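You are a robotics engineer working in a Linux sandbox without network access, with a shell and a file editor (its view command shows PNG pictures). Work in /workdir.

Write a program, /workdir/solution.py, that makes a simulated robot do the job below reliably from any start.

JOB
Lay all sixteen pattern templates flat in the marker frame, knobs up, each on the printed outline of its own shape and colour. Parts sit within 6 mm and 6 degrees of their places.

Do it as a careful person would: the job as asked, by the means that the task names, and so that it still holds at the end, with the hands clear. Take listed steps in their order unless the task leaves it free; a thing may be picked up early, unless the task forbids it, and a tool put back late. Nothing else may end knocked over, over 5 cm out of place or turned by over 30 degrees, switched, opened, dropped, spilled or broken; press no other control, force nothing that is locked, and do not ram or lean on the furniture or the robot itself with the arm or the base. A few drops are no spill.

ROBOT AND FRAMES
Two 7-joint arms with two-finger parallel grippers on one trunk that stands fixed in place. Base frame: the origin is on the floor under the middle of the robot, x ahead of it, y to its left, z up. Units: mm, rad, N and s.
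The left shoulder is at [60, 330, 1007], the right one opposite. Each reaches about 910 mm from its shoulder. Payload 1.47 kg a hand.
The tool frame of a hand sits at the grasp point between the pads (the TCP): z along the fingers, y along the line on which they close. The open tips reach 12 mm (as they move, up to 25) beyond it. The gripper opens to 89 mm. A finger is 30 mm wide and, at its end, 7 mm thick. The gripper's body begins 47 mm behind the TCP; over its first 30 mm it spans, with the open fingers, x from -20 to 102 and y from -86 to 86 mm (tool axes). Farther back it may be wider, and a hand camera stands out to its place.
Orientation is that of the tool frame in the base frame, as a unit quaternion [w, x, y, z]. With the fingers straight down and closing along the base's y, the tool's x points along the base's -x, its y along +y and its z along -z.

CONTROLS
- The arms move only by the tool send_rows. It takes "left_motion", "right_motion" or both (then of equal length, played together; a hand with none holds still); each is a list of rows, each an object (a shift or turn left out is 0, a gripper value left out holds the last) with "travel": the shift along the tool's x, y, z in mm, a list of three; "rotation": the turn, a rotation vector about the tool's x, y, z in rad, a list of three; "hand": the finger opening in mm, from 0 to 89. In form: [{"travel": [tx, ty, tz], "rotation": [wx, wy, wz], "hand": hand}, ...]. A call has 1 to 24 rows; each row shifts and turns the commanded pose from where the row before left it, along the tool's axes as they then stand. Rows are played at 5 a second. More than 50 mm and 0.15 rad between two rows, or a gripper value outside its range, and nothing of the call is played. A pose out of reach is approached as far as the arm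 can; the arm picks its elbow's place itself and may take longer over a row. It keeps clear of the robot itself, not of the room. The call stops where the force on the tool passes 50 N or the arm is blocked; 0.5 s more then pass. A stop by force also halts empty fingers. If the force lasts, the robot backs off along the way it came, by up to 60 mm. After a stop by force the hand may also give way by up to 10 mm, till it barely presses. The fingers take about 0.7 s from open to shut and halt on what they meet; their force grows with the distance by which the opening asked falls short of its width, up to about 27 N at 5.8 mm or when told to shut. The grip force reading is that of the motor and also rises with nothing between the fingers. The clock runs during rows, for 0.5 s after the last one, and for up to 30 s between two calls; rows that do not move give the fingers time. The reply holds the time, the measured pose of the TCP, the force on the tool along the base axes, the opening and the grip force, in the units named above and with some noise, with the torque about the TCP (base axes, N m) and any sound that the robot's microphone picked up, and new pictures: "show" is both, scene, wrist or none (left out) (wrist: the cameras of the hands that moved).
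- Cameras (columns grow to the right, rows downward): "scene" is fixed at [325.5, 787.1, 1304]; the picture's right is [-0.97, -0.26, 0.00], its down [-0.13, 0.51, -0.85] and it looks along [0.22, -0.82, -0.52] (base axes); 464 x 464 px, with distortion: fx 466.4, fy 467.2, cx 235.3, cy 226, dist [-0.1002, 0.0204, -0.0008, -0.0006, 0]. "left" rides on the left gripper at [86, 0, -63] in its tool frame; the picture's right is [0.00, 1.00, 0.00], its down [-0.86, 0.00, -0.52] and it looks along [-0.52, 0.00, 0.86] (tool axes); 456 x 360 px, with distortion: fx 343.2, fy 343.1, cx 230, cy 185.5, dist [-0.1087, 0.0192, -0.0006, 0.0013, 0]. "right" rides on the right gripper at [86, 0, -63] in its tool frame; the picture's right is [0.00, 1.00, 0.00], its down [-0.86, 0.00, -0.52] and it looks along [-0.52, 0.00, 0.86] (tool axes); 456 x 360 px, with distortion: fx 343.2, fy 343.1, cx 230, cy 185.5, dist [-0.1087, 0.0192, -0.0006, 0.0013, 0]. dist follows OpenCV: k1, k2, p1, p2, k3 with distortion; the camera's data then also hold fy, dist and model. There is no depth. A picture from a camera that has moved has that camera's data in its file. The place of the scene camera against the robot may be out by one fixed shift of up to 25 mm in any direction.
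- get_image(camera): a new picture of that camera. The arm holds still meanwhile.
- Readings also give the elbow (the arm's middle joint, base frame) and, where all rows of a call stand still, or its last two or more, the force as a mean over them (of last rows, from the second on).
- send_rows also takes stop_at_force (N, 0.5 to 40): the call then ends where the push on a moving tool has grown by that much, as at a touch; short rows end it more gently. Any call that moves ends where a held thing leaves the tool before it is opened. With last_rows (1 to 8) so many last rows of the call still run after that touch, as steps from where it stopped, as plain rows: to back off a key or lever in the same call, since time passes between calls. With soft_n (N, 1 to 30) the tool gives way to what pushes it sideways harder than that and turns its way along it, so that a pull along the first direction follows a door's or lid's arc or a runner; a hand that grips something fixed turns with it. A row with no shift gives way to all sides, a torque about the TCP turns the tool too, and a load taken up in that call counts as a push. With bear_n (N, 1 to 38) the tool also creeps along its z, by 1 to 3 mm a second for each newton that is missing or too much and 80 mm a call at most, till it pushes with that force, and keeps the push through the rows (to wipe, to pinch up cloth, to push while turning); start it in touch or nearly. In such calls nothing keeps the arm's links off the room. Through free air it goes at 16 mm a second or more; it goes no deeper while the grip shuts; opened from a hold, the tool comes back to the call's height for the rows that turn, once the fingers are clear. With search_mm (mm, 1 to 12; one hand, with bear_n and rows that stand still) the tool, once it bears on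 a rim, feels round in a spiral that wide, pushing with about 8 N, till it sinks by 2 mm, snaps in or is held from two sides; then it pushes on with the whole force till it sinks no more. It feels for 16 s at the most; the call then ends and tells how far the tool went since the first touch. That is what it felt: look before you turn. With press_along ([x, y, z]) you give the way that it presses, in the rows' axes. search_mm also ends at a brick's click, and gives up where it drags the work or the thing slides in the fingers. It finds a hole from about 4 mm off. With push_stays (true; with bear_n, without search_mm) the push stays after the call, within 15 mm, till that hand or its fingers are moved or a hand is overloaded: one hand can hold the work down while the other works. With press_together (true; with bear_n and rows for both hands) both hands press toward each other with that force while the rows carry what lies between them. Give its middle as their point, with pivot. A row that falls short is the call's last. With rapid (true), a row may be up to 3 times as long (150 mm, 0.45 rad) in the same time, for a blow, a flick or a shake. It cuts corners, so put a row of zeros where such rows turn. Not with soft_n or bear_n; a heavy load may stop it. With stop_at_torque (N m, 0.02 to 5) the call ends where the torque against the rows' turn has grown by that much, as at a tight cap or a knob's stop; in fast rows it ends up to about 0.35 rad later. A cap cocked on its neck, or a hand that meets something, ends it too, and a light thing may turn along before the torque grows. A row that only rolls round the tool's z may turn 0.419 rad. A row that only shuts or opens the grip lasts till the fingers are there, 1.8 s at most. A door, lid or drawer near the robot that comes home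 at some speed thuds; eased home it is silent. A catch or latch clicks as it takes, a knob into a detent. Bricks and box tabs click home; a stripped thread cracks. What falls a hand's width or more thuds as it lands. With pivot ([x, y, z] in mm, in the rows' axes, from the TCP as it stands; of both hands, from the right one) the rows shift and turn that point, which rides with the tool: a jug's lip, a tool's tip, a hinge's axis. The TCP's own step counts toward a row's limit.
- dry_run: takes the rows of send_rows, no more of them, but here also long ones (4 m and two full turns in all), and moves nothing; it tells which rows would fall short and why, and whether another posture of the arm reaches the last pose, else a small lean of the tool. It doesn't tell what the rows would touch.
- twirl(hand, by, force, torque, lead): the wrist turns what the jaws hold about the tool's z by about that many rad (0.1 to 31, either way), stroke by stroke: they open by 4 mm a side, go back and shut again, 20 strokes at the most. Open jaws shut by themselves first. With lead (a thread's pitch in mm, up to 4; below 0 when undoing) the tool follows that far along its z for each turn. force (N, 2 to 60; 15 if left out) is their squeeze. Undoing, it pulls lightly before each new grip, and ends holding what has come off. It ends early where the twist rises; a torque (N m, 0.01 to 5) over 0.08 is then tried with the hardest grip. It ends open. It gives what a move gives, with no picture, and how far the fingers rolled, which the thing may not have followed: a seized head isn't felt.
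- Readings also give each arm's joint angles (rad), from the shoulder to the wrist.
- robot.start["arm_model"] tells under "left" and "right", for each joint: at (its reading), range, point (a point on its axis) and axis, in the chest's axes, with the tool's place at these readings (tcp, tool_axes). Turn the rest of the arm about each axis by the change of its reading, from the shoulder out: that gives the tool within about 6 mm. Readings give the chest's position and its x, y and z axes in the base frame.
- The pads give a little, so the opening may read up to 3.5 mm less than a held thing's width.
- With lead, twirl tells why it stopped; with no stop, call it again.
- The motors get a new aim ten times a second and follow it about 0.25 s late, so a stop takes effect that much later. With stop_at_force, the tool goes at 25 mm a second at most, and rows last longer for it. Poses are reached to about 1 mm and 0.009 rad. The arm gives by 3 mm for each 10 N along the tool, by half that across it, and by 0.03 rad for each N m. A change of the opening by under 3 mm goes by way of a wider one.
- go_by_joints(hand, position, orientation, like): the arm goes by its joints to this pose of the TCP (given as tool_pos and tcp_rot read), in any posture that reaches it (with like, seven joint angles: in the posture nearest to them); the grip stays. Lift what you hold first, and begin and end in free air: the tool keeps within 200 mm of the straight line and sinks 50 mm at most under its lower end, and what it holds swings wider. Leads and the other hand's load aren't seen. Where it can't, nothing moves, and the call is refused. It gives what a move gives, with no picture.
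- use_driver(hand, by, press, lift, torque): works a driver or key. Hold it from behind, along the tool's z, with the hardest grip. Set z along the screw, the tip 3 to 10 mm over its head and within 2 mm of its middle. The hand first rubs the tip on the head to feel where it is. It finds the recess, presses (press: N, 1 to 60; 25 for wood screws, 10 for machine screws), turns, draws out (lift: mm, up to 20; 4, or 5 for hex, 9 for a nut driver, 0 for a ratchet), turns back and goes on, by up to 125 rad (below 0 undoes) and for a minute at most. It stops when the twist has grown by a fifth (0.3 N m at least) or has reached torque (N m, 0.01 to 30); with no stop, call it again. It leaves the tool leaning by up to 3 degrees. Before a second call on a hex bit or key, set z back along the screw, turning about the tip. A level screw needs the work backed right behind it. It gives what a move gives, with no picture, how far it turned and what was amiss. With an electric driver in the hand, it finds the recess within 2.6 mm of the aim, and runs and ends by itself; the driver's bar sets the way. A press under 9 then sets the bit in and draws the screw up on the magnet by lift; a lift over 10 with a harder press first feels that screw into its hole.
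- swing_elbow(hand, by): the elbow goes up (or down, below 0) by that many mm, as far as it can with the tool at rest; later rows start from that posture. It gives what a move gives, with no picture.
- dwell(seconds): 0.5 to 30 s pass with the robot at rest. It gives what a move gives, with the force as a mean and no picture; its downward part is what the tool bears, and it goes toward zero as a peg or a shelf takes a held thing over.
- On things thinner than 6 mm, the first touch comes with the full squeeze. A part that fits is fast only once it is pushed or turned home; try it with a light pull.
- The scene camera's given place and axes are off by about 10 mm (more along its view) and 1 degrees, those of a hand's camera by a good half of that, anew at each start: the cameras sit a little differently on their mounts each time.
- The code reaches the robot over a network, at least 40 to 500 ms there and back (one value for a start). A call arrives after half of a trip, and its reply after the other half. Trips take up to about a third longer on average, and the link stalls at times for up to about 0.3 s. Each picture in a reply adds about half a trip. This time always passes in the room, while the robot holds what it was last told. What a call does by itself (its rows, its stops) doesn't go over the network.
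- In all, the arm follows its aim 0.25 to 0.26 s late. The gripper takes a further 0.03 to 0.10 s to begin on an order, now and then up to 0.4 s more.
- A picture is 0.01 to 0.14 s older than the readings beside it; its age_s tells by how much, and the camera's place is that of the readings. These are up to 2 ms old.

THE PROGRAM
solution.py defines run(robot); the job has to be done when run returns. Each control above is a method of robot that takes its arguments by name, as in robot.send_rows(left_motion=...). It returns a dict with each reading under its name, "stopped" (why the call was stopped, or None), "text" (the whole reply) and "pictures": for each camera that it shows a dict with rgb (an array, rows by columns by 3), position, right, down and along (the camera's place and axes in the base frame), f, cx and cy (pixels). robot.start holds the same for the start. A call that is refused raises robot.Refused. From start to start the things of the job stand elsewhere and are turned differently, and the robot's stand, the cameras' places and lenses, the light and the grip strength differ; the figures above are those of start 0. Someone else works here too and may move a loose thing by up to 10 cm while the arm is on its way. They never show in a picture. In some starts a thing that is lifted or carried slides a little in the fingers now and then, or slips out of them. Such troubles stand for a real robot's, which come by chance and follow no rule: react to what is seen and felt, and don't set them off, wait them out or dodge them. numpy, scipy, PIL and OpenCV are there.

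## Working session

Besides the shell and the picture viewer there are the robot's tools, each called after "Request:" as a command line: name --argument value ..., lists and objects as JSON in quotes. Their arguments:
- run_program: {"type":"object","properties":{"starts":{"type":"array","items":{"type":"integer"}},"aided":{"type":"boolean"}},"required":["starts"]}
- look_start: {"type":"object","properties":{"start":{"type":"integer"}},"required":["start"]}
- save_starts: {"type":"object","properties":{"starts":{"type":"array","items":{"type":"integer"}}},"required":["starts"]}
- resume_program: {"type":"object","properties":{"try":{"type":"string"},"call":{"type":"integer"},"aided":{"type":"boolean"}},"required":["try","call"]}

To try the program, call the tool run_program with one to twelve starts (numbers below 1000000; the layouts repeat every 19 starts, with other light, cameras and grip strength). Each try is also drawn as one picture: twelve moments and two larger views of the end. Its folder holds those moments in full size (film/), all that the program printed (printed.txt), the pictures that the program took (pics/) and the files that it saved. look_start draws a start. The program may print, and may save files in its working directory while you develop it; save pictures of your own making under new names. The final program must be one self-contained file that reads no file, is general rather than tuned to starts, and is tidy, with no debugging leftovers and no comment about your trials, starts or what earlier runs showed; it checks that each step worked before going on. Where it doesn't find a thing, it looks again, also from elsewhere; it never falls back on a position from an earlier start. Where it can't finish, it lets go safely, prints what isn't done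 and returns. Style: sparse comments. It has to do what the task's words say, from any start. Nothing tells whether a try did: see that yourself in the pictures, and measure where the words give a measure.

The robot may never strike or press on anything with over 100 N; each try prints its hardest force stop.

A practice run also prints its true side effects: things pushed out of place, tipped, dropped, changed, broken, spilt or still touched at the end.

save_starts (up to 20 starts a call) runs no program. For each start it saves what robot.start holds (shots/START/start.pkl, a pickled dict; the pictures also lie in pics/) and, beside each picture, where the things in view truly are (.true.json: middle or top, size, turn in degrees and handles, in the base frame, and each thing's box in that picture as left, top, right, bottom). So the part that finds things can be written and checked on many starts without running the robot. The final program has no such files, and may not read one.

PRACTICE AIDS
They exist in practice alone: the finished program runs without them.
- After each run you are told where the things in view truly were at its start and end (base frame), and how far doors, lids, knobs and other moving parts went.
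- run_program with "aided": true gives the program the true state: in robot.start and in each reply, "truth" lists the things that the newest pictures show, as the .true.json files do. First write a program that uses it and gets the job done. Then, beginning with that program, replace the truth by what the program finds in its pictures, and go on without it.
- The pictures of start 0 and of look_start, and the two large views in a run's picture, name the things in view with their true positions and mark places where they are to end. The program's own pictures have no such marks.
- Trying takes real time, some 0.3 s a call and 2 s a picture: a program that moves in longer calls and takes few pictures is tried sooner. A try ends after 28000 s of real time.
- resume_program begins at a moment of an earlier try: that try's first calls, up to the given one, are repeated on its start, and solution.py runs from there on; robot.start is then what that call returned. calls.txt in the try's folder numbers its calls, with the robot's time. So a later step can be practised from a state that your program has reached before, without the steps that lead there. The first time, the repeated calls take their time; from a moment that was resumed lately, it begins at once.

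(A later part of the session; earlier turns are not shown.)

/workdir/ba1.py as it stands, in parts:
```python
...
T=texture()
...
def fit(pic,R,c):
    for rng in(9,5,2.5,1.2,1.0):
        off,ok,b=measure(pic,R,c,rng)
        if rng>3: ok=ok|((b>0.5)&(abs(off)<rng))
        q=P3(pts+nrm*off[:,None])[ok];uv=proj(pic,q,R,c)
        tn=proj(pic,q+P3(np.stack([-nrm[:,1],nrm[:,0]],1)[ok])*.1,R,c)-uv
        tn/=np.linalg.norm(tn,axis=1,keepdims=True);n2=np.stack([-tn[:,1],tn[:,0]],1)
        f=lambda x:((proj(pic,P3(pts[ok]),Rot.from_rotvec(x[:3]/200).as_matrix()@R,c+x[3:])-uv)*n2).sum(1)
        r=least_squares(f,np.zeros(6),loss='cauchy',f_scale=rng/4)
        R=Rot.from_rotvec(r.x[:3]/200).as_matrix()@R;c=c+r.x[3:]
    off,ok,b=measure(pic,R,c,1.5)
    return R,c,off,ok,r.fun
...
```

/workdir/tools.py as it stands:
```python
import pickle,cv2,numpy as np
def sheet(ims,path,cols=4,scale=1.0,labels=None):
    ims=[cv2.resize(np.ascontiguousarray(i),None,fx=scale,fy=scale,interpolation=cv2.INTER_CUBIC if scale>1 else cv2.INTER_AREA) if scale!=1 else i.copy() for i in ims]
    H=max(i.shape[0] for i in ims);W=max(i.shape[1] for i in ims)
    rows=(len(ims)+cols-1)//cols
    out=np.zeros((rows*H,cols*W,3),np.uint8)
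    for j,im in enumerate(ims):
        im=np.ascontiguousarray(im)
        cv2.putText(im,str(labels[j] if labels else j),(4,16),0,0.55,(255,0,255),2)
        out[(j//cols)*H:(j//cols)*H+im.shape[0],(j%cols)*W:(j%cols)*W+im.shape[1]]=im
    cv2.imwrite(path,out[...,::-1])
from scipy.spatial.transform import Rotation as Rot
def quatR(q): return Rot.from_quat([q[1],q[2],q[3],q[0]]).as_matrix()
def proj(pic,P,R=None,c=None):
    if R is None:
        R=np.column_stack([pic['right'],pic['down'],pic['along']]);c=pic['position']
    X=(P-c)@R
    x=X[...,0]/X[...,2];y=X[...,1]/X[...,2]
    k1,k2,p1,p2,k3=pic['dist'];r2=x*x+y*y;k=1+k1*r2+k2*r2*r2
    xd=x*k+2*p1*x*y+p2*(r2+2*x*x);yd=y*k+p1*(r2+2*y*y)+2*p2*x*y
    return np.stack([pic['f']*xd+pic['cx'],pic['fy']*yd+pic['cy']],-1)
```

```bash
cd /workdir; cat > kin.py <<'E'
import numpy as np, pickle
from scipy.spatial.transform import Rotation as Rot

def quatR(q): return Rot.from_quat([q[1],q[2],q[3],q[0]]).as_matrix()
def Rquat(R):
    x,y,z,w=Rot.from_matrix(R).as_quat(); return [float(w),float(x),float(y),float(z)]
def toolR(az,lean):
    c,s=np.cos(lean),np.sin(lean)
    return Rot.from_rotvec([0,0,az]).as_matrix()@np.column_stack([[c,0,s],[0,-1,0],[s,0,-c]])
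class Kin:
    def __init__(s,start,h):
        m=start['arm_model'][h];C=np.array(start['chest axes']).T;o=np.array(start['chest position'])
        s.at=np.array(m['at']);s.range=np.array(m['range'])
        s.point=np.array(m['point'])@C.T+o;s.axis=np.array(m['axis'])@C.T
        s.axis/=np.linalg.norm(s.axis,axis=1)[:,None]
        s.tcp=C@m['tcp']+o;s.R=Rot.from_matrix(C@np.array(m['tool_axes']).T).as_matrix()
    def fk(s,q):
        q=np.atleast_2d(q);n=len(q)
        R=np.tile(np.eye(3),(n,1,1));t=np.zeros((n,3));P=[];A=[]
        for i in range(7):
            P.append(R@s.point[i]+t);A.append(R@s.axis[i])
            R=R@Rot.from_rotvec((q[:,i]-s.at[i])[:,None]*s.axis[i]).as_matrix()
            t=P[-1]-R@s.point[i]
        return R@s.tcp+t,R@s.R,np.stack(P,1),np.stack(A,1)
    def ik(s,p,R,q,it=25):
        p=np.atleast_2d(p);q=np.tile(q,(len(p),1)) if np.ndim(q)==1 else q.copy()
        free=[0,1,3,4,5,6]
        for _ in range(it):
            pc,Rc,P,A=s.fk(q)
            e=np.hstack([(p-pc)/300,Rot.from_matrix(R@Rc.transpose(0,2,1)).as_rotvec()])
            J=np.concatenate([np.cross(A,pc[:,None]-P)/300,A],2)[:,free]
            d=np.linalg.solve(J@J.transpose(0,2,1)+1e-3*np.eye(6),J@e[...,None])[...,0]
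            q[:,free]+=d/np.maximum(1,abs(d).max(1)/0.4)[:,None]
        q[:,6]=(q[:,6]+np.pi)%(2*np.pi)-np.pi
        return q,np.linalg.norm(e,axis=1)
E
python3 -c "
from kin import *
d=pickle.load(open('runs/003_start12/log.pkl','rb'));st=d['start']
for h in('left','right'):
    K=Kin(st,h)
    for e in d['log'][6:37:3]:
        r=e['reply'];p,R,P,A=K.fk(np.array(r[h+'_joint angles']))
        print(h,np.round(p[0]-r[h+'_tool_pos'],1),np.round(Rot.from_matrix(R[0]@quatR(r[h+'_tcp_rot']).T).as_rotvec(),3))
    p,R,P,A=K.fk(np.zeros(7));print(np.round(P[0]),np.round(A[0],2),p,np.round(R,2))
    y=K.point[0][1]
    for r,l in[(300,0),(300,15),(400,15),(400,30),(500,0),(500,30),(600,0),(650,0),(700,0),(700,15),(750,15),(780,20),(800,30),(830,35),(850,45)]:
        q,e=K.ik(np.array([60+r,y,785]),toolR(0,np.radians(l)),np.array([0,0.3,0,1.6,0,1.2,0]))
        if h=='left':print(r,l,np.round(q[0],2),np.round(e,3))
"
```

```text
left [0.6 0.6 0. ] [ 0.002 -0.001  0.001]
left [-0.2 -0.1 -0.8] [ 0.     0.    -0.001]
left [ 0.6  1.4 -0.6] [ 0.002 -0.001  0.003]
left [ 0.5  0.7 -0.5] [ 0.002 -0.001  0.001]
left [1.2 0.6 0.2] [ 0.001 -0.002  0.   ]
left [ 0.1 -0.5 -0.5] [ 0.    -0.002  0.   ]
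left [ 0.   0.2 -0.3] [-0.    -0.001  0.   ]
left [ 0.2  0.1 -0.3] [0.001 0.001 0.001]
left [ 0.2  0.1 -0.3] [0.001 0.001 0.001]
left [ 0.1  0.1 -0.5] [0.    0.001 0.   ]
left [ 0.  -0.3 -0. ] [-0.  0. -0.]
[[  60.  330. 1007.]
 [  60.  330. 1007.]
 [  60.  330. 1300.]
 [ 113.  330. 1300.]
 [  35.  330. 1642.]
 [  35.  330. 1642.]
 [ -41.  330. 1739.]] [[ 0.  0. -1.]
 [-0.  1.  0.]
 [ 0. -0. -1.]
 [-0.  1.  0.]
 [ 0. -0. -1.]
 [-0.  1. -0.]
 [-0. -0. -1.]] [[ -40.96284606  330.11249595 1889.1444375 ]] [[[-1.  0.  0.]
  [-0. -1.  0.]
  [ 0.  0.  1.]]]
300 0 [ 0.   -0.17  0.    2.85  0.    0.46 -0.  ] [0.]
300 15 [ 0.   -0.24  0.    3.06  0.    0.06 -0.  ] [0.]
400 15 [ 0.    0.06  0.    2.72  0.    0.1  -0.  ] [0.]
400 30 [ 0.    0.13  0.    2.88 -0.   -0.4   0.  ] [0.]
500 0 [ 0.    0.38  0.    2.12  0.    0.64 -0.  ] [0.]
500 30 [ 0.    0.32  0.    2.54 -0.   -0.24  0.  ] [0.]
600 0 [ 0.    0.65  0.    1.66  0.    0.82 -0.  ] [0.]
650 0 [ 0.    0.82  0.    1.37  0.    0.95 -0.  ] [0.]
700 0 [ 0.    1.05  0.    0.95  0.    1.14 -0.  ] [0.]
700 15 [ 0.    0.83  0.    1.45  0.    0.61 -0.  ] [0.]
750 15 [ 0.    1.03  0.    1.07  0.    0.77 -0.  ] [0.]
780 20 [ 0.    1.12  0.    0.95  0.    0.72 -0.  ] [0.]
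800 30 [ 0.    1.1   0.    1.07  0.    0.44 -0.  ] [0.]
830 35 [ 0.    1.23  0.    0.89  0.    0.41 -0.  ] [0.]
850 45 [ 0.    1.29  0.    0.89  0.    0.18 -0.  ] [0.]
right [-0.1  0.6 -1. ] [0.001 0.002 0.   ]
right [-0.3 -0.1 -1. ] [ 0.001  0.002 -0.002]
right [-0.4 -0.1 -1. ] [ 0.001  0.002 -0.002]
right [-0.3 -0.1 -1. ] [ 0.001  0.002 -0.002]
right [ 0.2  0.2 -0.3] [-0.001  0.    -0.001]
right [ 0.2  0.4 -0. ] [-0.  0. -0.]
right [ 0.   0.8 -0.4] [0.    0.    0.001]
right [-0.2  0.7  0.1] [-0.001 -0.003  0.002]
right [-0.  -0.5  0. ] [ 0.001 -0.    -0.002]
right [ 0.2  0.7 -0.3] [-0.001  0.001  0.004]
right [ 0.2  0.3 -0.3] [-0.001 -0.001  0.001]
[[  60. -330. 1007.]
 [  60. -330. 1007.]
 [  60. -330. 1300.]
 [ 112. -330. 1300.]
 [  35. -330. 1642.]
 [  35. -330. 1642.]
 [ -41. -330. 1739.]] [[ 0.  0.  1.]
 [-0.  1.  0.]
 [ 0.  0.  1.]
 [-0.  1. -0.]
 [ 0.  0.  1.]
 [-0.  1. -0.]
 [-0.  0.  1.]] [[ -41.04378539 -329.79820711 1889.02676272]] [[[-1.  0. -0.]
  [-0. -1.  0.]
  [-0.  0.  1.]]]
```

```bash
cd /workdir; cat > exarm.py <<'E'

class Arm:
    def __init__(s,robot,h,log):
        s.r=robot;s.h=h;s.log=log;s.K=Kin(robot.start,h);s.upd(robot.start);s.cp=s.p.copy();s.cR=s.R.copy()
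    def upd(s,r):
        s.p=np.array(r[s.h+'_tool_pos'],float);s.R=quatR(r[s.h+'_tcp_rot']);s.last=r;s.q=np.array(r[s.h+'_joint angles'])
    def rep(s,tag,r,p,R):
        h=s.h
        print(len(s.log),tag,'t',r['t'],'p',s.p,'err',np.round(s.p-p,2),np.round(Rot.from_matrix(s.R@R.T).as_rotvec(),3),'q',np.round(s.q,2),'F',r.get(h+'_mean force',r[h+'_wrist_force']),'gap',r[h+'_finger_gap'],r[h+'_gripper_force'],r['stopped'] or '')
        s.log.append(dict(hand=h,cp=np.array(p),cR=R,reply=r,tag=tag))
    def move(s,p=None,R=None,hand=None,show=None,step=40,rstep=0.13,still=0,tag='m',**kw):
        p=s.cp if p is None else np.array(p,float);R=s.cR if R is None else R
        rv=Rot.from_matrix(s.cR.T@R).as_rotvec()
        n=max(1,int(np.ceil(max(np.linalg.norm(p-s.cp)/step,np.linalg.norm(rv)/rstep))))
        rows=[];Rc=s.cR
        for i in range(n):
            row={'travel':[float(v) for v in Rc.T@(p-s.cp)/n],'rotation':[float(v) for v in rv/n]}
            if hand is not None: row['hand']=hand
            rows.append(row);Rc=Rc@Rot.from_rotvec(rv/n).as_matrix()
        rows+=[{'travel':[0,0,0]}]*still
        if show: kw['show']=show
        r=s.r.send_rows(**{s.h+'_motion':rows},**kw)
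        s.upd(r);s.cp=p;s.cR=R
        s.rep(tag,r,p,R)
        if any('out of reach' in k for k in r): raise RuntimeError(r['text'])
        if r['stopped']: s.cp=s.p.copy()
        return r
    def joints(s,p,R):
        p=np.array(p,float);d=p-s.K.point[0]
        q0=np.array([np.arctan2(d[1],d[0])*s.K.axis[0][2],0.3,0,1.8,0,1.0,0])
        q,e=s.K.ik(p,R,q0,40)
        assert e[0]<1e-3
        r=s.r.go_by_joints(hand=s.h,position=[float(v) for v in p],orientation=Rquat(R),like=[float(v) for v in q[0]])
        s.upd(r);s.cp=p;s.cR=R
        s.rep('J',r,p,R);print('   like',np.round(q[0],2))
        return r
E
cat kin.py exarm.py > solution.py; cat >> solution.py <<'E'
def run(robot):
    log=[]
    L=Arm(robot,'left',log);Rr=Arm(robot,'right',log)
    Z=np.array([0,0,1.])
    try:
        Rr.joints([380,-450,1000],toolR(0,0))
        L.joints([520,0,900],toolR(-0.6,0))
        L.move([520,0,810],show='wrist',still=3)
        for d in [(0,0,0),(.3,0,0),(.3,0,0),(.3,0,0),(-.3,0,0),(-.3,0,0),(-.3,0,0),(0,.5,0),(0,.5,0),(0,-.5,0),(0,-.5,0),(2,0,0),(-2,0,0),(0,0,-5),(0,0,5)]:
            L.move(L.cp+d,show='wrist',still=1,tag=str(d))
        for a in (0.005,0.005,-0.005,-0.005):
            L.move(L.cp,Rot.from_rotvec(Z*a).as_matrix()@L.cR,show='wrist',still=1,tag=str(a))
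        for g in (60,40,30,22,14,0):
            L.move(hand=g,still=4,show='wrist' if g in(30,14) else None)
        L.move(hand=14,still=4)
        L.move([520,0,775],stop_at_force=3,step=3,tag='touch14')
        L.move(still=3)
        L.move([520,0,810],hand=30,still=3)
        L.move([520,0,775],stop_at_force=3,step=3,tag='touch30')
        L.move(still=3)
        L.move([520,0,900])
        L.joints([495,273,880],toolR(0.3,0))
        L.move(show='wrist',hand=40)
        L.move([495,273,815],show='wrist',still=2)
        L.move([495,273,784],step=10,still=2,show='wrist')
        L.move(hand=0,still=4,show='wrist',tag='close')
        L.move([495,273,830],still=2,show='wrist',tag='lift')
        L.move([495,273,830],toolR(0.3,-0.2),still=2,show='wrist',tag='tilt')
        L.move([520,0,830],toolR(-0.6,0),still=2,show='wrist',tag='carry')
        L.move([520,0,803],still=2,show='wrist',tag='low')
        L.move([520,0,785],stop_at_force=3,step=3,show='wrist',tag='touch')
        L.move(still=3,show='wrist')
        L.move(L.cp+[3,0,0],still=2,show='wrist',tag='slide')
        L.move(hand=26,still=4,show='wrist',tag='open')
        L.move(L.cp+[0,0,50],still=2,show='wrist',tag='up')
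    finally:
        pickle.dump(dict(start=robot.start,log=log),open('log.pkl','wb'))
E
```

```text
(no output)
```

Request:
run_program --starts '[12]'

```text
start 12: the program ran to its end; ended at 81 s after 49 calls; force stops 0; side effects: none; picture: runs/004_start12/film.png
truly, at the start (base frame, mm): marker frame middle [504.0, -9.0, 758.0], turned -91.0 degrees; orange back template middle [626.0, 354.0, 763.0], turned -1.0 degrees; orange front template middle [675.0, -281.0, 763.0], turned -162.0 degrees; orange zip facing template middle [434.0, -505.0, 751.0], turned -111.0 degrees; orange band template middle [417.0, 233.0, 763.0], turned -86.0 degrees; teal zip facing template middle [383.0, 409.0, 763.0], turned -93.0 degrees; teal back template middle [668.0, -388.0, 763.0], turned 158.0 degrees; teal front template middle [647.0, 234.0, 763.0], turned -91.0 degrees; teal flap template middle [552.0, -248.0, 763.0], turned -91.0 degrees; teal band template middle [674.0, -19.0, 763.0], turned 128.0 degrees; orange gusset template middle [495.0, 273.0, 763.0], turned -91.0 degrees; orange gusset template middle [474.0, -244.0, 763.0], turned -1.0 degrees; orange flap template middle [397.0, -251.0, 763.0], turned 91.0 degrees; teal gusset template middle [391.0, -399.0, 763.0], turned 65.0 degrees; teal gusset template middle [466.0, 437.0, 762.0], turned -65.0 degrees; orange tab template middle [596.0, 454.0, 756.0], turned 133.0 degrees
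truly, at the end (base frame, mm): marker frame middle [504.0, -9.0, 758.0], turned -91.0 degrees; orange back template middle [626.0, 354.0, 763.0], turned -1.0 degrees; orange front template middle [675.0, -281.0, 763.0], turned -162.0 degrees; orange zip facing template middle [434.0, -505.0, 751.0], turned -111.0 degrees; orange band template middle [417.0, 233.0, 763.0], turned -86.0 degrees; teal zip facing template middle [383.0, 409.0, 763.0], turned -93.0 degrees; teal back template middle [668.0, -388.0, 763.0], turned 158.0 degrees; teal front template middle [647.0, 234.0, 763.0], turned -91.0 degrees; teal flap template middle [552.0, -248.0, 763.0], turned -91.0 degrees; teal band template middle [674.0, -19.0, 763.0], turned 128.0 degrees; orange gusset template middle [520.0, -5.0, 771.0], turned -142.0 degrees; orange gusset template middle [474.0, -244.0, 763.0], turned -1.0 degrees; orange flap template middle [397.0, -251.0, 763.0], turned 91.0 degrees; teal gusset template middle [391.0, -399.0, 763.0], turned 65.0 degrees; orange tab template middle [658.0, -196.0, 763.0], turned 39.0 degrees; pouch marker kit board middle [516.0, -9.0, 746.0], turned -91.0 degrees
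003  0.003] q [ 0.18  0.01 -0.05  2.3   0.01  0.83  0.42] F [0.5, 0.8, -0.2] gap 30.0 0.1 
   like [0.13 0.01 0.   2.29 0.   0.84 0.43]
36 m t 59.8 p [494.8 273.1 879.8] err [-0.2  0.1 -0.2] [-0.004 -0.001  0.001] q [ 0.18  0.01 -0.05  2.3   0.    0.83  0.43] F [-0.18, -0.33, -0.25] gap 39.9 0.1 
37 m t 61.4 p [493.4 273.3 815.8] err [-1.6  0.3  0.8] [-0.004 -0.001  0.001] q [ 0.18  0.14 -0.05  2.36  0.02  0.64  0.42] F [0.05, 0.26, -0.1] gap 39.9 0.2 
38 m t 63.3 p [493.9 273.6 784. ] err [-1.1  0.6  0. ] [-0.004 -0.001  0.001] q [ 0.18  0.22 -0.04  2.37  0.03  0.55  0.41] F [0.22, -0.02, 0.06] gap 39.9 0.0 
39 close t 65.3 p [495.1 273.2 784.1] err [0.1 0.2 0.1] [-0.004 -0.001  0.001] q [ 0.18  0.22 -0.05  2.36  0.03  0.55  0.41] F [0.06, 0.05, 0.58] gap 13.8 28.0 
40 lift t 66.9 p [493.3 273.2 831. ] err [-1.7  0.2  1. ] [-0.004 -0.001  0.001] q [ 0.18  0.1  -0.05  2.35  0.01  0.69  0.42] F [-0.1, -0.09, 0.18] gap 13.8 27.5 
41 tilt t 68.4 p [493.9 272.5 830.4] err [-1.1 -0.5  0.4] [-0.002 -0.002  0.003] q [ 0.14  0.22 -0.05  2.16  0.11  0.95  0.33] F [-0.15, -0.12, -0.74] gap 13.8 27.8 
42 carry t 71.2 p [ 5.206e+02 -4.000e-01  8.293e+02] err [ 0.6 -0.4 -0.7] [-0.001 -0.002 -0.001] q [ 0.41  0.49  0.24  1.81 -0.15  0.86  0.12] F [0.3, -0.13, -0.38] gap 13.8 27.7 
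43 low t 72.5 p [ 5.192e+02 -7.000e-01  8.034e+02] err [-0.8 -0.7  0.4] [-0.001 -0.002 -0.001] q [ 0.42  0.53  0.23  1.83 -0.16  0.8   0.13] F [-0.12, -0.16, -0.59] gap 13.8 27.9 
44 touch t 74.5 p [519.8  -0.  792.3] err [-0.2 -0.   7.3] [-0.003 -0.001 -0.001] q [ 0.42  0.55  0.23  1.83 -0.17  0.78  0.13] F [-0.3, -0.4, 0.5] gap 13.8 27.6 stopped in row 6 (left hand): the force on the tool changed by as much as was asked; the commanded pose now lies on the row's line, as far along as the tool got
45 m t 76.1 p [ 5.198e+02 -1.000e-01  7.923e+02] err [ 0.  -0.1  0. ] [-0.001 -0.002 -0.001] q [ 0.42  0.55  0.23  1.83 -0.17  0.78  0.13] F [0.01, 0.16, 0.41] gap 13.8 27.6 
46 slide t 77.4 p [ 5.232e+02 -5.000e-01  7.922e+02] err [ 0.4 -0.5 -0.1] [-0.001 -0.002 -0.001] q [ 0.42  0.56  0.22  1.82 -0.17  0.78  0.13] F [-0.22, -0.33, 0.2] gap 13.8 27.3 
47 open t 79.4 p [ 5.232e+02 -5.000e-01  7.922e+02] err [ 0.4 -0.5 -0.1] [-0.001 -0.002 -0.001] q [ 0.42  0.56  0.22  1.82 -0.17  0.78  0.13] F [-0.01, -0.13, 0.06] gap 25.6 0.1 
48 up t 81.0 p [ 5.232e+02 -8.000e-01  8.436e+02] err [ 0.4 -0.8  1.3] [-0.001 -0.002 -0.001] q [ 0.41  0.48  0.24  1.79 -0.14  0.89  0.11] F [0.11, 0.26, 0.06] gap 25.6 0.1
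```

```bash
cd /workdir; head -38 runs/004_start12/printed.txt | cut -c1-190 | sed 's/ q \[[^]]*\]//' ; python3 -c "
from tools import *
L=pickle.load(open('runs/004_start12/log.pkl','rb'))['log']
idx=[24,26,37,38,39,40,41,42,43,45,47,48]
sheet([L[i]['reply']['pictures']['left']['rgb'] for i in idx],'v/a.png',4,0.9,idx)
"
```

```text
0 J t 4.3 p [ 380.  -449.9 1000.4] err [0.  0.1 0.4] [-0.002 -0.004  0.   ] F [0.5, 0.5, 0.3] gap 88.9 0.0 
   like [-0.36 -0.46  0.    2.38  0.    1.22 -0.36]
1 J t 8.0 p [ 5.206e+02 -1.000e-01  9.000e+02] err [ 0.6 -0.1  0. ] [0.003 0.001 0.001] F [0.3, 0.0, 0.1] gap 88.9 0.0 
   like [0.62 0.38 0.   1.74 0.   1.02 0.02]
2 m t 9.9 p [5.190e+02 8.000e-01 8.095e+02] err [-1.   0.8 -0.5] [ 0.003  0.001 -0.001] F [0.1, 0.12, -0.42] gap 88.9 0.0 
3 (0, 0, 0) t 11.1 p [5.190e+02 8.000e-01 8.095e+02] err [-1.   0.8 -0.5] [ 0.003  0.001 -0.001] F [-0.01, -0.13, -0.11] gap 88.9 0.1 
4 (0.3, 0, 0) t 12.2 p [5.201e+02 6.000e-01 8.096e+02] err [-0.2  0.6 -0.4] [ 0.003  0.001 -0.001] F [0.7, 0.1, -0.3] gap 88.9 0.1 
5 (0.3, 0, 0) t 13.4 p [5.200e+02 6.000e-01 8.096e+02] err [-0.6  0.6 -0.4] [ 0.003  0.001 -0.001] F [0.2, 0.8, 0.0] gap 88.9 0.0 
6 (0.3, 0, 0) t 14.6 p [5.211e+02 7.000e-01 8.095e+02] err [ 0.2  0.7 -0.5] [ 0.003  0.001 -0.001] F [0.3, 0.8, 0.6] gap 88.9 0.1 
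7 (-0.3, 0, 0) t 15.7 p [5.210e+02 7.000e-01 8.095e+02] err [ 0.4  0.7 -0.5] [ 0.003  0.001 -0.001] F [-0.8, 0.4, 0.4] gap 88.9 0.0 
8 (-0.3, 0, 0) t 16.9 p [5.210e+02 7.000e-01 8.095e+02] err [ 0.7  0.7 -0.5] [ 0.003  0.001 -0.001] F [0.0, 0.5, 0.7] gap 88.9 0.0 
9 (-0.3, 0, 0) t 18.1 p [519.9  -0.  809.5] err [-0.1 -0.  -0.5] [ 0.003  0.001 -0.001] F [0.6, 0.3, 0.0] gap 88.9 0.1 
10 (0, 0.5, 0) t 19.2 p [520.   -0.  809.5] err [ 0.  -0.5 -0.5] [ 0.003  0.001 -0.001] F [0.3, -0.1, -0.2] gap 88.9 0.1 
11 (0, 0.5, 0) t 20.4 p [520.1   0.9 809.6] err [ 0.1 -0.1 -0.4] [ 0.003  0.001 -0.001] F [-0.6, -0.2, 0.8] gap 88.9 0.0 
12 (0, -0.5, 0) t 21.6 p [520.1   0.9 809.6] err [ 0.1  0.4 -0.4] [ 0.003  0.001 -0.001] F [-0.4, 0.3, 0.2] gap 88.9 0.1 
13 (0, -0.5, 0) t 22.8 p [ 5.201e+02 -3.000e-01  8.093e+02] err [ 0.1 -0.3 -0.7] [ 0.003  0.001 -0.001] F [0.7, -0.8, -0.4] gap 88.9 0.2 
14 (2, 0, 0) t 23.9 p [ 5.221e+02 -5.000e-01  8.094e+02] err [ 0.1 -0.5 -0.6] [ 0.003  0.001 -0.001] F [0.1, 0.6, 0.6] gap 88.9 0.1 
15 (-2, 0, 0) t 25.1 p [ 5.201e+02 -3.000e-01  8.093e+02] err [ 0.1 -0.3 -0.7] [ 0.003  0.001 -0.001] F [-0.1, -0.1, -0.6] gap 88.9 0.1 
16 (0, 0, -5) t 26.3 p [5.205e+02 7.000e-01 8.047e+02] err [ 0.5  0.7 -0.3] [ 0.003  0.001 -0.001] F [-0.1, 0.2, 0.3] gap 88.9 0.1 
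17 (0, 0, 5) t 27.4 p [ 5.201e+02 -2.000e-01  8.099e+02] err [ 0.1 -0.2 -0.1] [ 0.003  0.001 -0.001] F [0.0, 0.1, 0.8] gap 88.9 0.1 
18 0.005 t 28.6 p [ 5.201e+02 -1.000e-01  8.098e+02] err [ 0.1 -0.1 -0.2] [ 0.002  0.001 -0.006] F [0.7, -0.2, 1.1] gap 88.9 0.0 
19 0.005 t 29.8 p [ 5.201e+02 -1.000e-01  8.098e+02] err [ 0.1 -0.1 -0.2] [ 0.002  0.001 -0.002] F [0.4, 0.0, -0.2] gap 88.9 0.1 
20 -0.005 t 30.9 p [ 5.201e+02 -1.000e-01  8.098e+02] err [ 0.1 -0.1 -0.2] [0.002 0.001 0.003] F [0.3, -1.3, 0.5] gap 88.9 0.1 
21 -0.005 t 32.1 p [ 5.201e+02 -1.000e-01  8.098e+02] err [ 0.1 -0.1 -0.2] [ 0.003  0.001 -0.001] F [-0.6, 0.1, -0.7] gap 88.9 0.0 
22 m t 34.2 p [ 5.206e+02 -4.000e-01  8.095e+02] err [ 0.6 -0.4 -0.5] [ 0.003  0.001 -0.001] F [0.05, 0.06, -0.09] gap 60.0 0.2 
23 m t 36.3 p [ 5.206e+02 -4.000e-01  8.094e+02] err [ 0.6 -0.4 -0.6] [ 0.003  0.001 -0.001] F [-0.13, -0.03, -0.24] gap 40.0 0.1 
24 m t 38.2 p [ 5.206e+02 -4.000e-01  8.095e+02] err [ 0.6 -0.4 -0.5] [ 0.003  0.001 -0.001] F [0.07, 0.1, 0.1] gap 30.1 0.1 
25 m t 40.1 p [ 5.206e+02 -4.000e-01  8.095e+02] err [ 0.6 -0.4 -0.5] [ 0.003  0.001 -0.001] F [-0.19, 0.02, 0.1] gap 21.8 0.0 
26 m t 42.0 p [ 5.206e+02 -4.000e-01  8.095e+02] err [ 0.6 -0.4 -0.5] [ 0.003  0.001 -0.001] F [-0.1, 0.19, 0.12] gap 14.0 0.0 
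27 m t 44.0 p [ 5.206e+02 -4.000e-01  8.094e+02] err [ 0.6 -0.4 -0.6] [ 0.003  0.001 -0.001] F [0.17, 0.01, 0.04] gap 0.1 22.7 
28 m t 45.9 p [ 5.206e+02 -4.000e-01  8.095e+02] err [ 0.6 -0.4 -0.5] [ 0.003  0.001 -0.001] F [-0.1, -0.1, -0.02] gap 14.0 0.1 
29 touch14 t 48.6 p [5.193e+02 1.000e-01 7.853e+02] err [-0.7  0.1 10.3] [ 0.003  0.001 -0.001] F [-0.5, -0.3, -0.9] gap 14.0 0.0 stopped in row
30 m t 50.1 p [5.194e+02 1.000e-01 7.853e+02] err [0.1 0.  0. ] [ 0.003  0.001 -0.001] F [-0.23, -0.02, 0.44] gap 14.0 0.0 
31 m t 51.6 p [5.202e+02 4.000e-01 8.100e+02] err [0.2 0.4 0. ] [ 0.003  0.001 -0.001] F [0.06, 0.2, 0.45] gap 30.0 0.0 
32 touch30 t 54.3 p [ 5.205e+02 -6.000e-01  7.848e+02] err [ 0.5 -0.6  9.8] [ 0.003  0.001 -0.001] F [-0.5, 0.2, 0.4] gap 30.0 0.1 stopped in ro
33 m t 55.8 p [ 5.206e+02 -7.000e-01  7.848e+02] err [ 0.1 -0.1  0. ] [ 0.003  0.001 -0.001] F [-0.15, 0.42, 0.08] gap 30.0 0.0 
34 m t 57.1 p [ 5.177e+02 -5.000e-01  9.012e+02] err [-2.3 -0.5  1.2] [ 0.003  0.001 -0.001] F [-0.4, -0.5, 0.1] gap 30.0 0.1 
35 J t 58.7 p [495.1 273.8 880.2] err [0.1 0.8 0.2] [-0.004 -0.003  0.003] F [0.5, 0.8, -0.2] gap 30.0 0.1 
```

View /workdir/v/a.png

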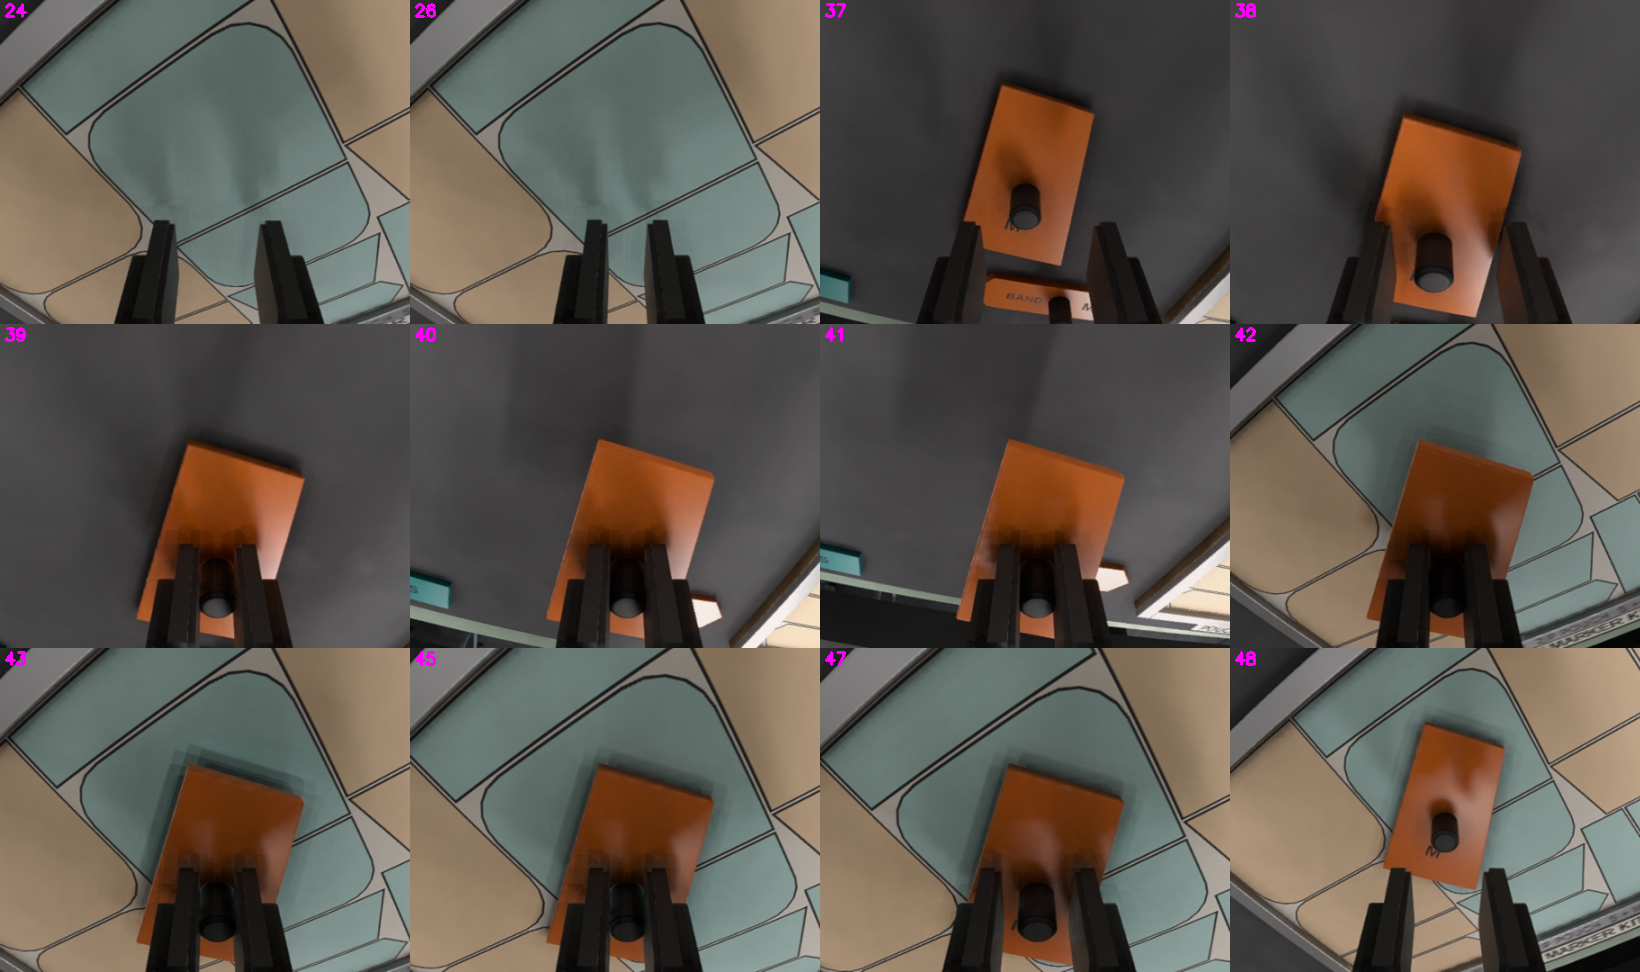

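```bash
cd /workdir; sed -n '1,/^out={}/p' ba1.py | sed 's/003_start12/004_start12/' > ba2.py; cat >> ba2.py <<'E'
he=np.array([-2.8e-3,-1.08e-2,-6.1e-3,-1.91,-2.77,2.94])
F=Rot.from_rotvec([0,0,-1.5835]).as_matrix();o=np.array([503.1,-9.53,760.08])
for i in list(range(2,22))+[24,26,42,43,45,46,47,48]:
    pic=L[i]['reply']['pictures']['left']
    R0=np.column_stack([pic['right'],pic['down'],pic['along']]);u,_,vt=np.linalg.svd(R0);R0=u@vt
    Rc=R0@Rot.from_rotvec(he[:3]).as_matrix();cc=pic['position']+R0@he[3:]
    import inspect
    R,c=F.T@Rc,F.T@(cc-o)
    exec(inspect.getsource(fit).replace('(9,5,2.5,1.2,1.0)','(2,1.2,1.0)').replace('def fit','def fit2'))
    R,c,off,ok,res=fit2(pic,R,c)
    tip=np.array(L[i]['reply']['left_tool_pos'])-[0,0,30]
    X=Rc.T@(tip-cc)
    seen=F@(c+R@X)+o
    print(i,L[i]['tag'],ok.sum(),np.round(np.median(abs(res)),2),'cmd',np.round(L[i]['cp'],1),'read',tip+[0,0,30],'seen-read',np.round(seen-tip,2),'rot',np.round(Rot.from_matrix(F@R@Rc.T).as_rotvec(),4),'yawcam',round(np.arctan2((F@R)[1,0],(F@R)[0,0]),4))
E
python3 ba2.py
```

```text
2 m 240 0.06 cmd [520.   0. 810.] read [5.190e+02 8.000e-01 8.095e+02] seen-read [ 0.18 -0.06  0.  ] rot [-0.0018  0.0019  0.0009] yawcam -2.1732
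3 (0, 0, 0) 279 0.05 cmd [520.   0. 810.] read [5.190e+02 8.000e-01 8.095e+02] seen-read [ 0.2  -0.08 -0.02] rot [-0.0016  0.0017  0.0006] yawcam -2.1735
4 (0.3, 0, 0) 282 0.05 cmd [520.3   0.  810. ] read [5.201e+02 6.000e-01 8.096e+02] seen-read [-0.06  0.01  0.04] rot [-0.0018  0.0015  0.001 ] yawcam -2.1733
5 (0.3, 0, 0) 325 0.04 cmd [520.6   0.  810. ] read [5.200e+02 6.000e-01 8.096e+02] seen-read [ 0.   -0.07 -0.01] rot [-0.0016  0.0013  0.001 ] yawcam -2.1736
6 (0.3, 0, 0) 246 0.05 cmd [520.9   0.  810. ] read [5.211e+02 7.000e-01 8.095e+02] seen-read [-0.05  0.    0.05] rot [-0.0019  0.0016  0.0011] yawcam -2.1731
7 (-0.3, 0, 0) 282 0.05 cmd [520.6   0.  810. ] read [5.210e+02 7.000e-01 8.095e+02] seen-read [ 0.01  0.05 -0.01] rot [-0.0016  0.0014  0.0009] yawcam -2.1734
8 (-0.3, 0, 0) 244 0.05 cmd [520.3   0.  810. ] read [5.210e+02 7.000e-01 8.095e+02] seen-read [-0.01  0.07 -0.04] rot [-0.0018  0.0016  0.0011] yawcam -2.1732
9 (-0.3, 0, 0) 237 0.05 cmd [520.   0. 810.] read [519.9   0.  809.5] seen-read [ 0.13  0.12 -0.1 ] rot [-0.0014  0.0016  0.0004] yawcam -2.1736
10 (0, 0.5, 0) 294 0.05 cmd [5.2e+02 5.0e-01 8.1e+02] read [520.    0.  809.5] seen-read [ 0.19  0.14 -0.01] rot [-0.0013  0.0015  0.0004] yawcam -2.1736
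11 (0, 0.5, 0) 318 0.04 cmd [520.   1. 810.] read [520.1   0.9 809.6] seen-read [-0.02 -0.09  0.03] rot [-0.0016  0.0017  0.0007] yawcam -2.1735
12 (0, -0.5, 0) 271 0.05 cmd [5.2e+02 5.0e-01 8.1e+02] read [520.1   0.9 809.6] seen-read [-0.02 -0.1   0.05] rot [-0.0016  0.0019  0.0008] yawcam -2.1734
13 (0, -0.5, 0) 245 0.05 cmd [520.   0. 810.] read [ 5.201e+02 -3.000e-01  8.093e+02] seen-read [0.26 0.16 0.02] rot [-0.002   0.0017  0.0009] yawcam -2.1733
14 (2, 0, 0) 226 0.06 cmd [522.   0. 810.] read [ 5.221e+02 -5.000e-01  8.094e+02] seen-read [-0.05  0.1  -0.04] rot [-0.0021  0.002   0.0008] yawcam -2.1729
15 (-2, 0, 0) 249 0.05 cmd [520.   0. 810.] read [ 5.201e+02 -3.000e-01  8.093e+02] seen-read [ 0.07  0.23 -0.11] rot [-0.0018  0.0014  0.0007] yawcam -2.1735
16 (0, 0, -5) 228 0.05 cmd [520.   0. 805.] read [5.205e+02 7.000e-01 8.047e+02] seen-read [ 0.07 -0.05  0.21] rot [-0.0018  0.0015  0.0005] yawcam -2.1733
17 (0, 0, 5) 280 0.05 cmd [520.   0. 810.] read [ 5.201e+02 -2.000e-01  8.099e+02] seen-read [ 0.01 -0.11  0.25] rot [-0.0018  0.0015  0.0003] yawcam -2.1738
18 0.005 277 0.05 cmd [520.   0. 810.] read [ 5.201e+02 -1.000e-01  8.098e+02] seen-read [ 0.05 -0.1   0.09] rot [-0.0018  0.0017  0.0005] yawcam -2.1734
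19 0.005 218 0.05 cmd [520.   0. 810.] read [ 5.201e+02 -1.000e-01  8.098e+02] seen-read [-0.01  0.05 -0.04] rot [-0.0026  0.0018  0.0012] yawcam -2.1641
20 -0.005 252 0.05 cmd [520.   0. 810.] read [ 5.201e+02 -1.000e-01  8.098e+02] seen-read [-0.01  0.02 -0.02] rot [-0.0025  0.0017  0.001 ] yawcam -2.1642
21 -0.005 291 0.05 cmd [520.   0. 810.] read [ 5.201e+02 -1.000e-01  8.098e+02] seen-read [0.06 0.16 0.09] rot [-0.0016  0.0012  0.0007] yawcam -2.1735
24 m 275 0.05 cmd [520.   0. 810.] read [ 5.206e+02 -4.000e-01  8.095e+02] seen-read [0.09 0.14 0.11] rot [-0.0016  0.0013  0.0007] yawcam -2.1734
26 m 260 0.05 cmd [520.   0. 810.] read [ 5.206e+02 -4.000e-01  8.095e+02] seen-read [0.1  0.13 0.12] rot [-0.0015  0.0013  0.0007] yawcam -2.1735
42 carry 287 0.06 cmd [520.   0. 830.] read [ 5.206e+02 -4.000e-01  8.293e+02] seen-read [ 0.23 -0.09  0.02] rot [-0.0017  0.0014  0.    ] yawcam -2.1744
43 low 206 0.05 cmd [520.   0. 803.] read [ 5.192e+02 -7.000e-01  8.034e+02] seen-read [0.15 0.18 0.17] rot [-0.0018  0.0014  0.001 ] yawcam -2.1729
45 m 150 0.04 cmd [519.8  -0.  792.3] read [ 5.198e+02 -1.000e-01  7.923e+02] seen-read [0.12 0.08 0.14] rot [-0.0014  0.0019  0.0007] yawcam -2.1735
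46 slide 123 0.04 cmd [522.8   0.  792.3] read [ 5.232e+02 -5.000e-01  7.922e+02] seen-read [0.1  0.05 0.33] rot [-0.0024  0.0006  0.0009] yawcam -2.1725
47 open 131 0.04 cmd [522.8   0.  792.3] read [ 5.232e+02 -5.000e-01  7.922e+02] seen-read [0.07 0.01 0.29] rot [-0.0015  0.0012  0.0003] yawcam -2.1731
48 up 484 0.05 cmd [522.8   0.  842.3] read [ 5.232e+02 -8.000e-01  8.436e+02] seen-read [-0.03 -0.1   0.26] rot [-0.0022  0.0018  0.0009] yawcam -2.1728
```

```bash
cd /workdir; python3 -c "
from tools import *
ims=[]
ids=[9,8,18,1,3,4,6,2,14,11]
for i in ids:
    st=pickle.load(open(f'shots/{i}/start.pkl','rb'))
    x,y=np.meshgrid(np.arange(950,600,-1.),np.arange(560,-660,-1.6),indexing='ij')
    P=np.stack([x,y,0*x+740],-1);out=np.zeros(x.shape+(3,),np.uint8)
    for h in('right','left'):
        pic=st['pictures'][h];m=proj(pic,P).astype(np.float32)
        X=(P-pic['position'])@np.column_stack([pic['right'],pic['down'],pic['along']])
        im=cv2.remap(pic['rgb'],m[...,0],m[...,1],cv2.INTER_LINEAR);im[np.hypot(X[...,0],X[...,1])>X[...,2]]=0
        k=(im.max(2)>45)|(out.max(2)==0);out[k]=im[k]
    for xx in range(650,950,50):
        out[950-xx,::6]=255;cv2.putText(out,str(xx),(0,950-xx),0,0.4,(255,255,0))
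    ims.append(out[10:290])
sheet(ims,'v/a.png',2,1,ids)
"
```

```text
(no output)
```

View /workdir/v/a.png

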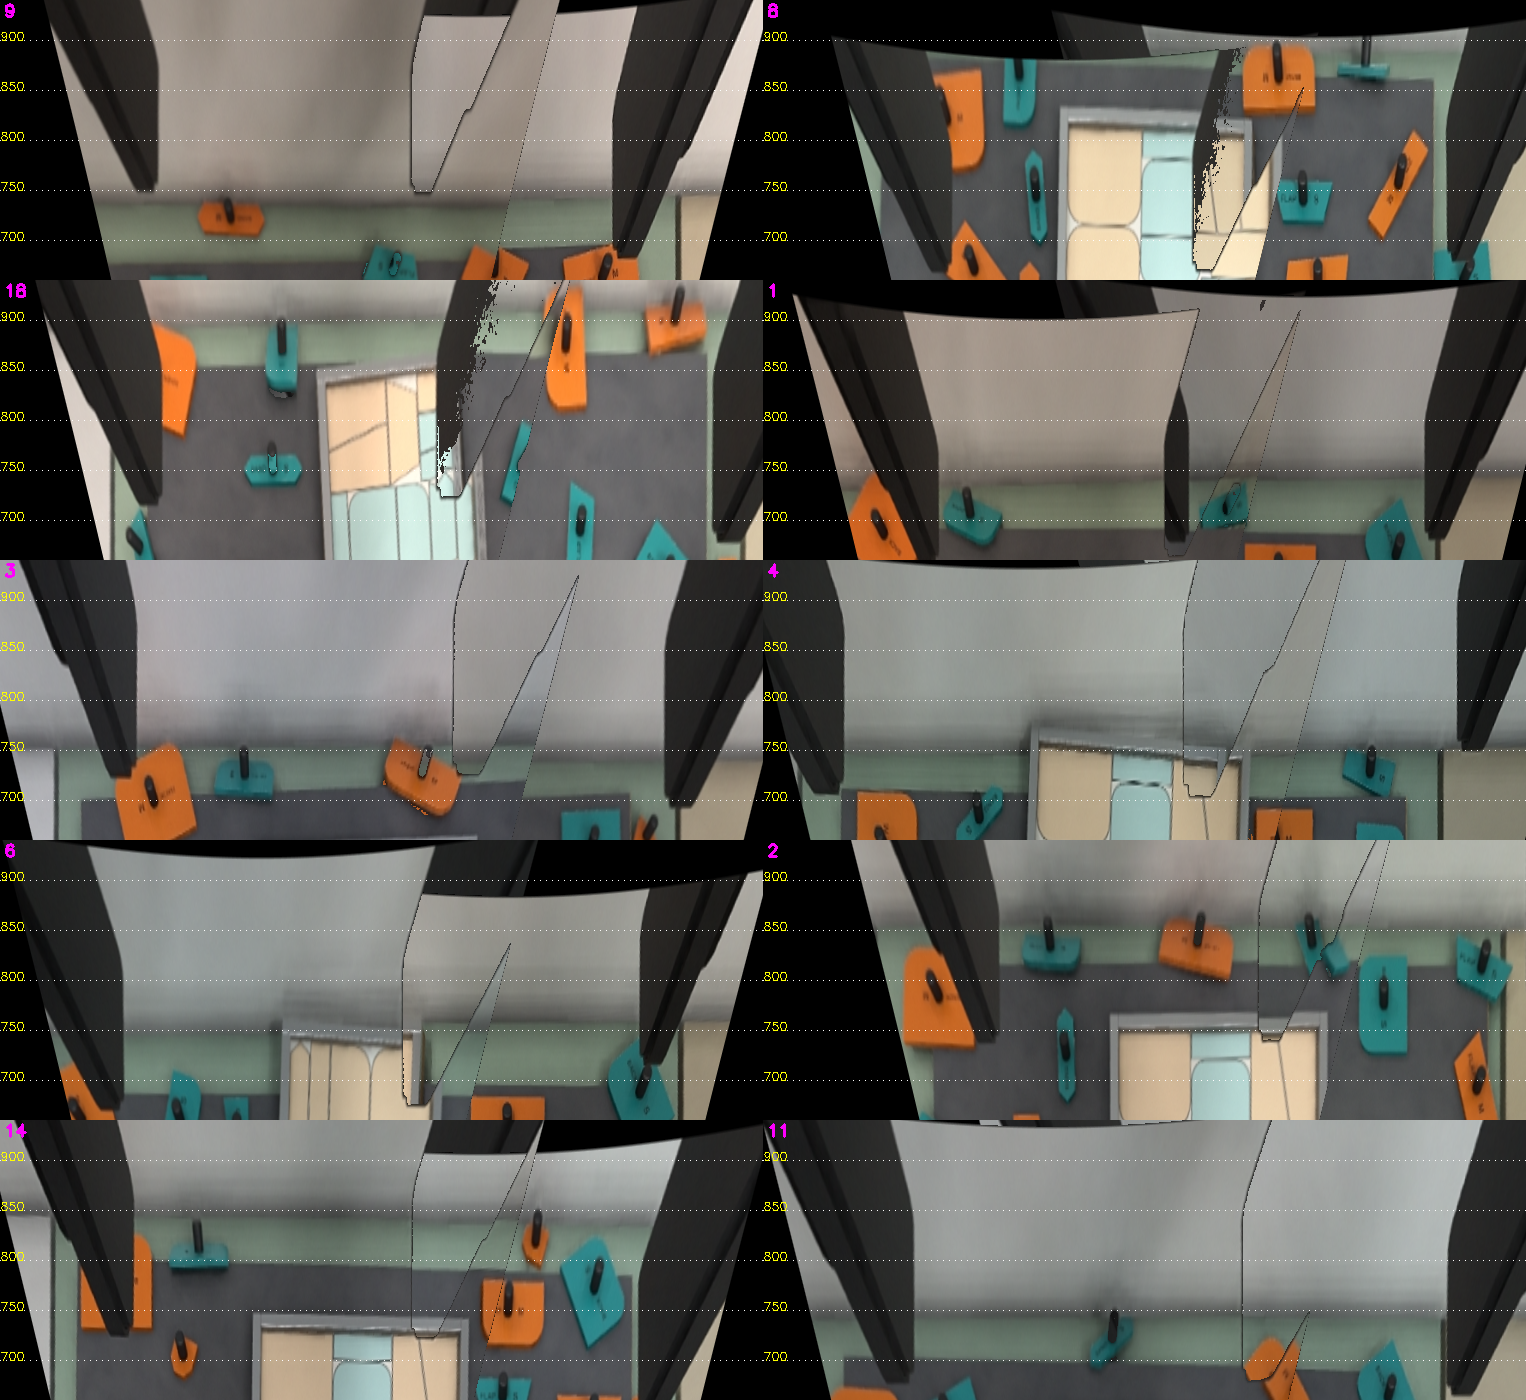

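```bash
cd /workdir; cat > he2.py <<'E'
from tools import *
from scipy.optimize import least_squares
np.set_printoptions(suppress=True,linewidth=150)
out=pickle.load(open('ba1.pkl','rb'));L=pickle.load(open('runs/003_start12/log.pkl','rb'))['log']
for h in('left','right'):
    V=[(i,v) for i,v in out.items() if v[4]==h]
    A=np.vstack([np.hstack([v[2],np.eye(3)]) for i,v in V]);b=np.hstack([v[3]-L[i]['reply'][h+'_tool_pos'] for i,v in V])
    x=np.linalg.lstsq(A,b,rcond=None)[0];print('offset',np.round(x,2),'res',np.round((A@x-b).std(),3))
    def f(x):
        F=Rot.from_euler('xyz',[0,0,x[8+1]]).as_matrix();o=x[6:9];dR=Rot.from_rotvec(x[:3]).as_matrix()
        r=[]
        for i,(R,c,R0,c0,_) in V:
            Rc=R0@dR;cc=L[i]['reply'][h+'_tool_pos']+R0@x[3:6]
            e=Rot.from_matrix(Rc@(F@R).T).as_rotvec()
            look=c+R[:,2]*(-c[2]/R[2,2])
            X=R.T@(look-c)
            r.append(np.r_[cc+Rc@X-(F@look+o),e*100])
        return np.array(r)
    r=least_squares(lambda x:f(x).ravel(),np.r_[np.zeros(6),504,-9,760,-1.58])
    print(h,np.round(r.x,4),np.degrees(r.x[-1]));print(np.round(f(r.x).std(0),2))
E
python3 he2.py
cat kin.py exarm.py > solution.py; cat >> solution.py <<'E'
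CAM=np.array([86,0,-63.])
def camview(c,az,lean):
    R=toolR(np.radians(az),np.radians(lean));return np.array(c)-R@CAM,R
def run(robot):
    log=[]
    L=Arm(robot,'left',log);Rr=Arm(robot,'right',log)
    Z=np.array([0,0,1.])
    try:
        Rr.joints([380,-450,1000],toolR(0,0));Rr.move(hand=30,still=3)
        L.move(hand=30,still=3)
        for c,az,lean in[((520,0,1060),-30,31),((600,0,1020),10,10),((500,80,1020),-80,10),((500,0,980),-40,40),((640,180,1000),0,35)]:
            L.joints(*camview(c,az,lean));L.move(show='wrist',still=1)
        L.joints([450,60,1020],toolR(np.radians(5),0))
        Rr.joints(*camview((430,-190,1050),90,80));
        Rr.move(show='wrist',still=1)
        L.move(hand=89,still=3);log.append(dict(reply=robot.get_image(camera='right')))
        L.move(R=toolR(np.radians(-85),0),still=2);log.append(dict(reply=robot.get_image(camera='right')))
        L.move(hand=24,still=3);log.append(dict(reply=robot.get_image(camera='right')))
        Rr.joints([380,-450,1000],toolR(0,0))
        L.move(hand=0,still=3)
        L.joints([660,180,880],toolR(0,np.radians(75)))
        L.move([790,180,880],stop_at_force=2,step=10,show='wrist')
        L.move([660,180,880])
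    finally:
        pickle.dump(dict(start=robot.start,log=log),open('log.pkl','wb'))
E
```

```text
offset [ -0.29 -41.12 -98.91  -0.74  -0.04  -0.36] res 0.127
left [ -0.0028  -0.0107  -0.0052  -2.1826 -43.9024 -95.9799 503.8441  -9.5059 760.4468  -1.5844] -90.77707065171421
[0.18 0.17 0.22 0.09 0.05 0.03]
offset [ -0.24 -41.01 -98.14  -0.65  -0.31   1.98] res 0.12
right [  0.0057   0.0131  -0.006    0.8038 -38.7291 -95.3232 501.9327 -11.0492 759.6629  -1.5752] -90.25434757651874
[0.15 0.17 0.05 0.02 0.05 0.03]
```

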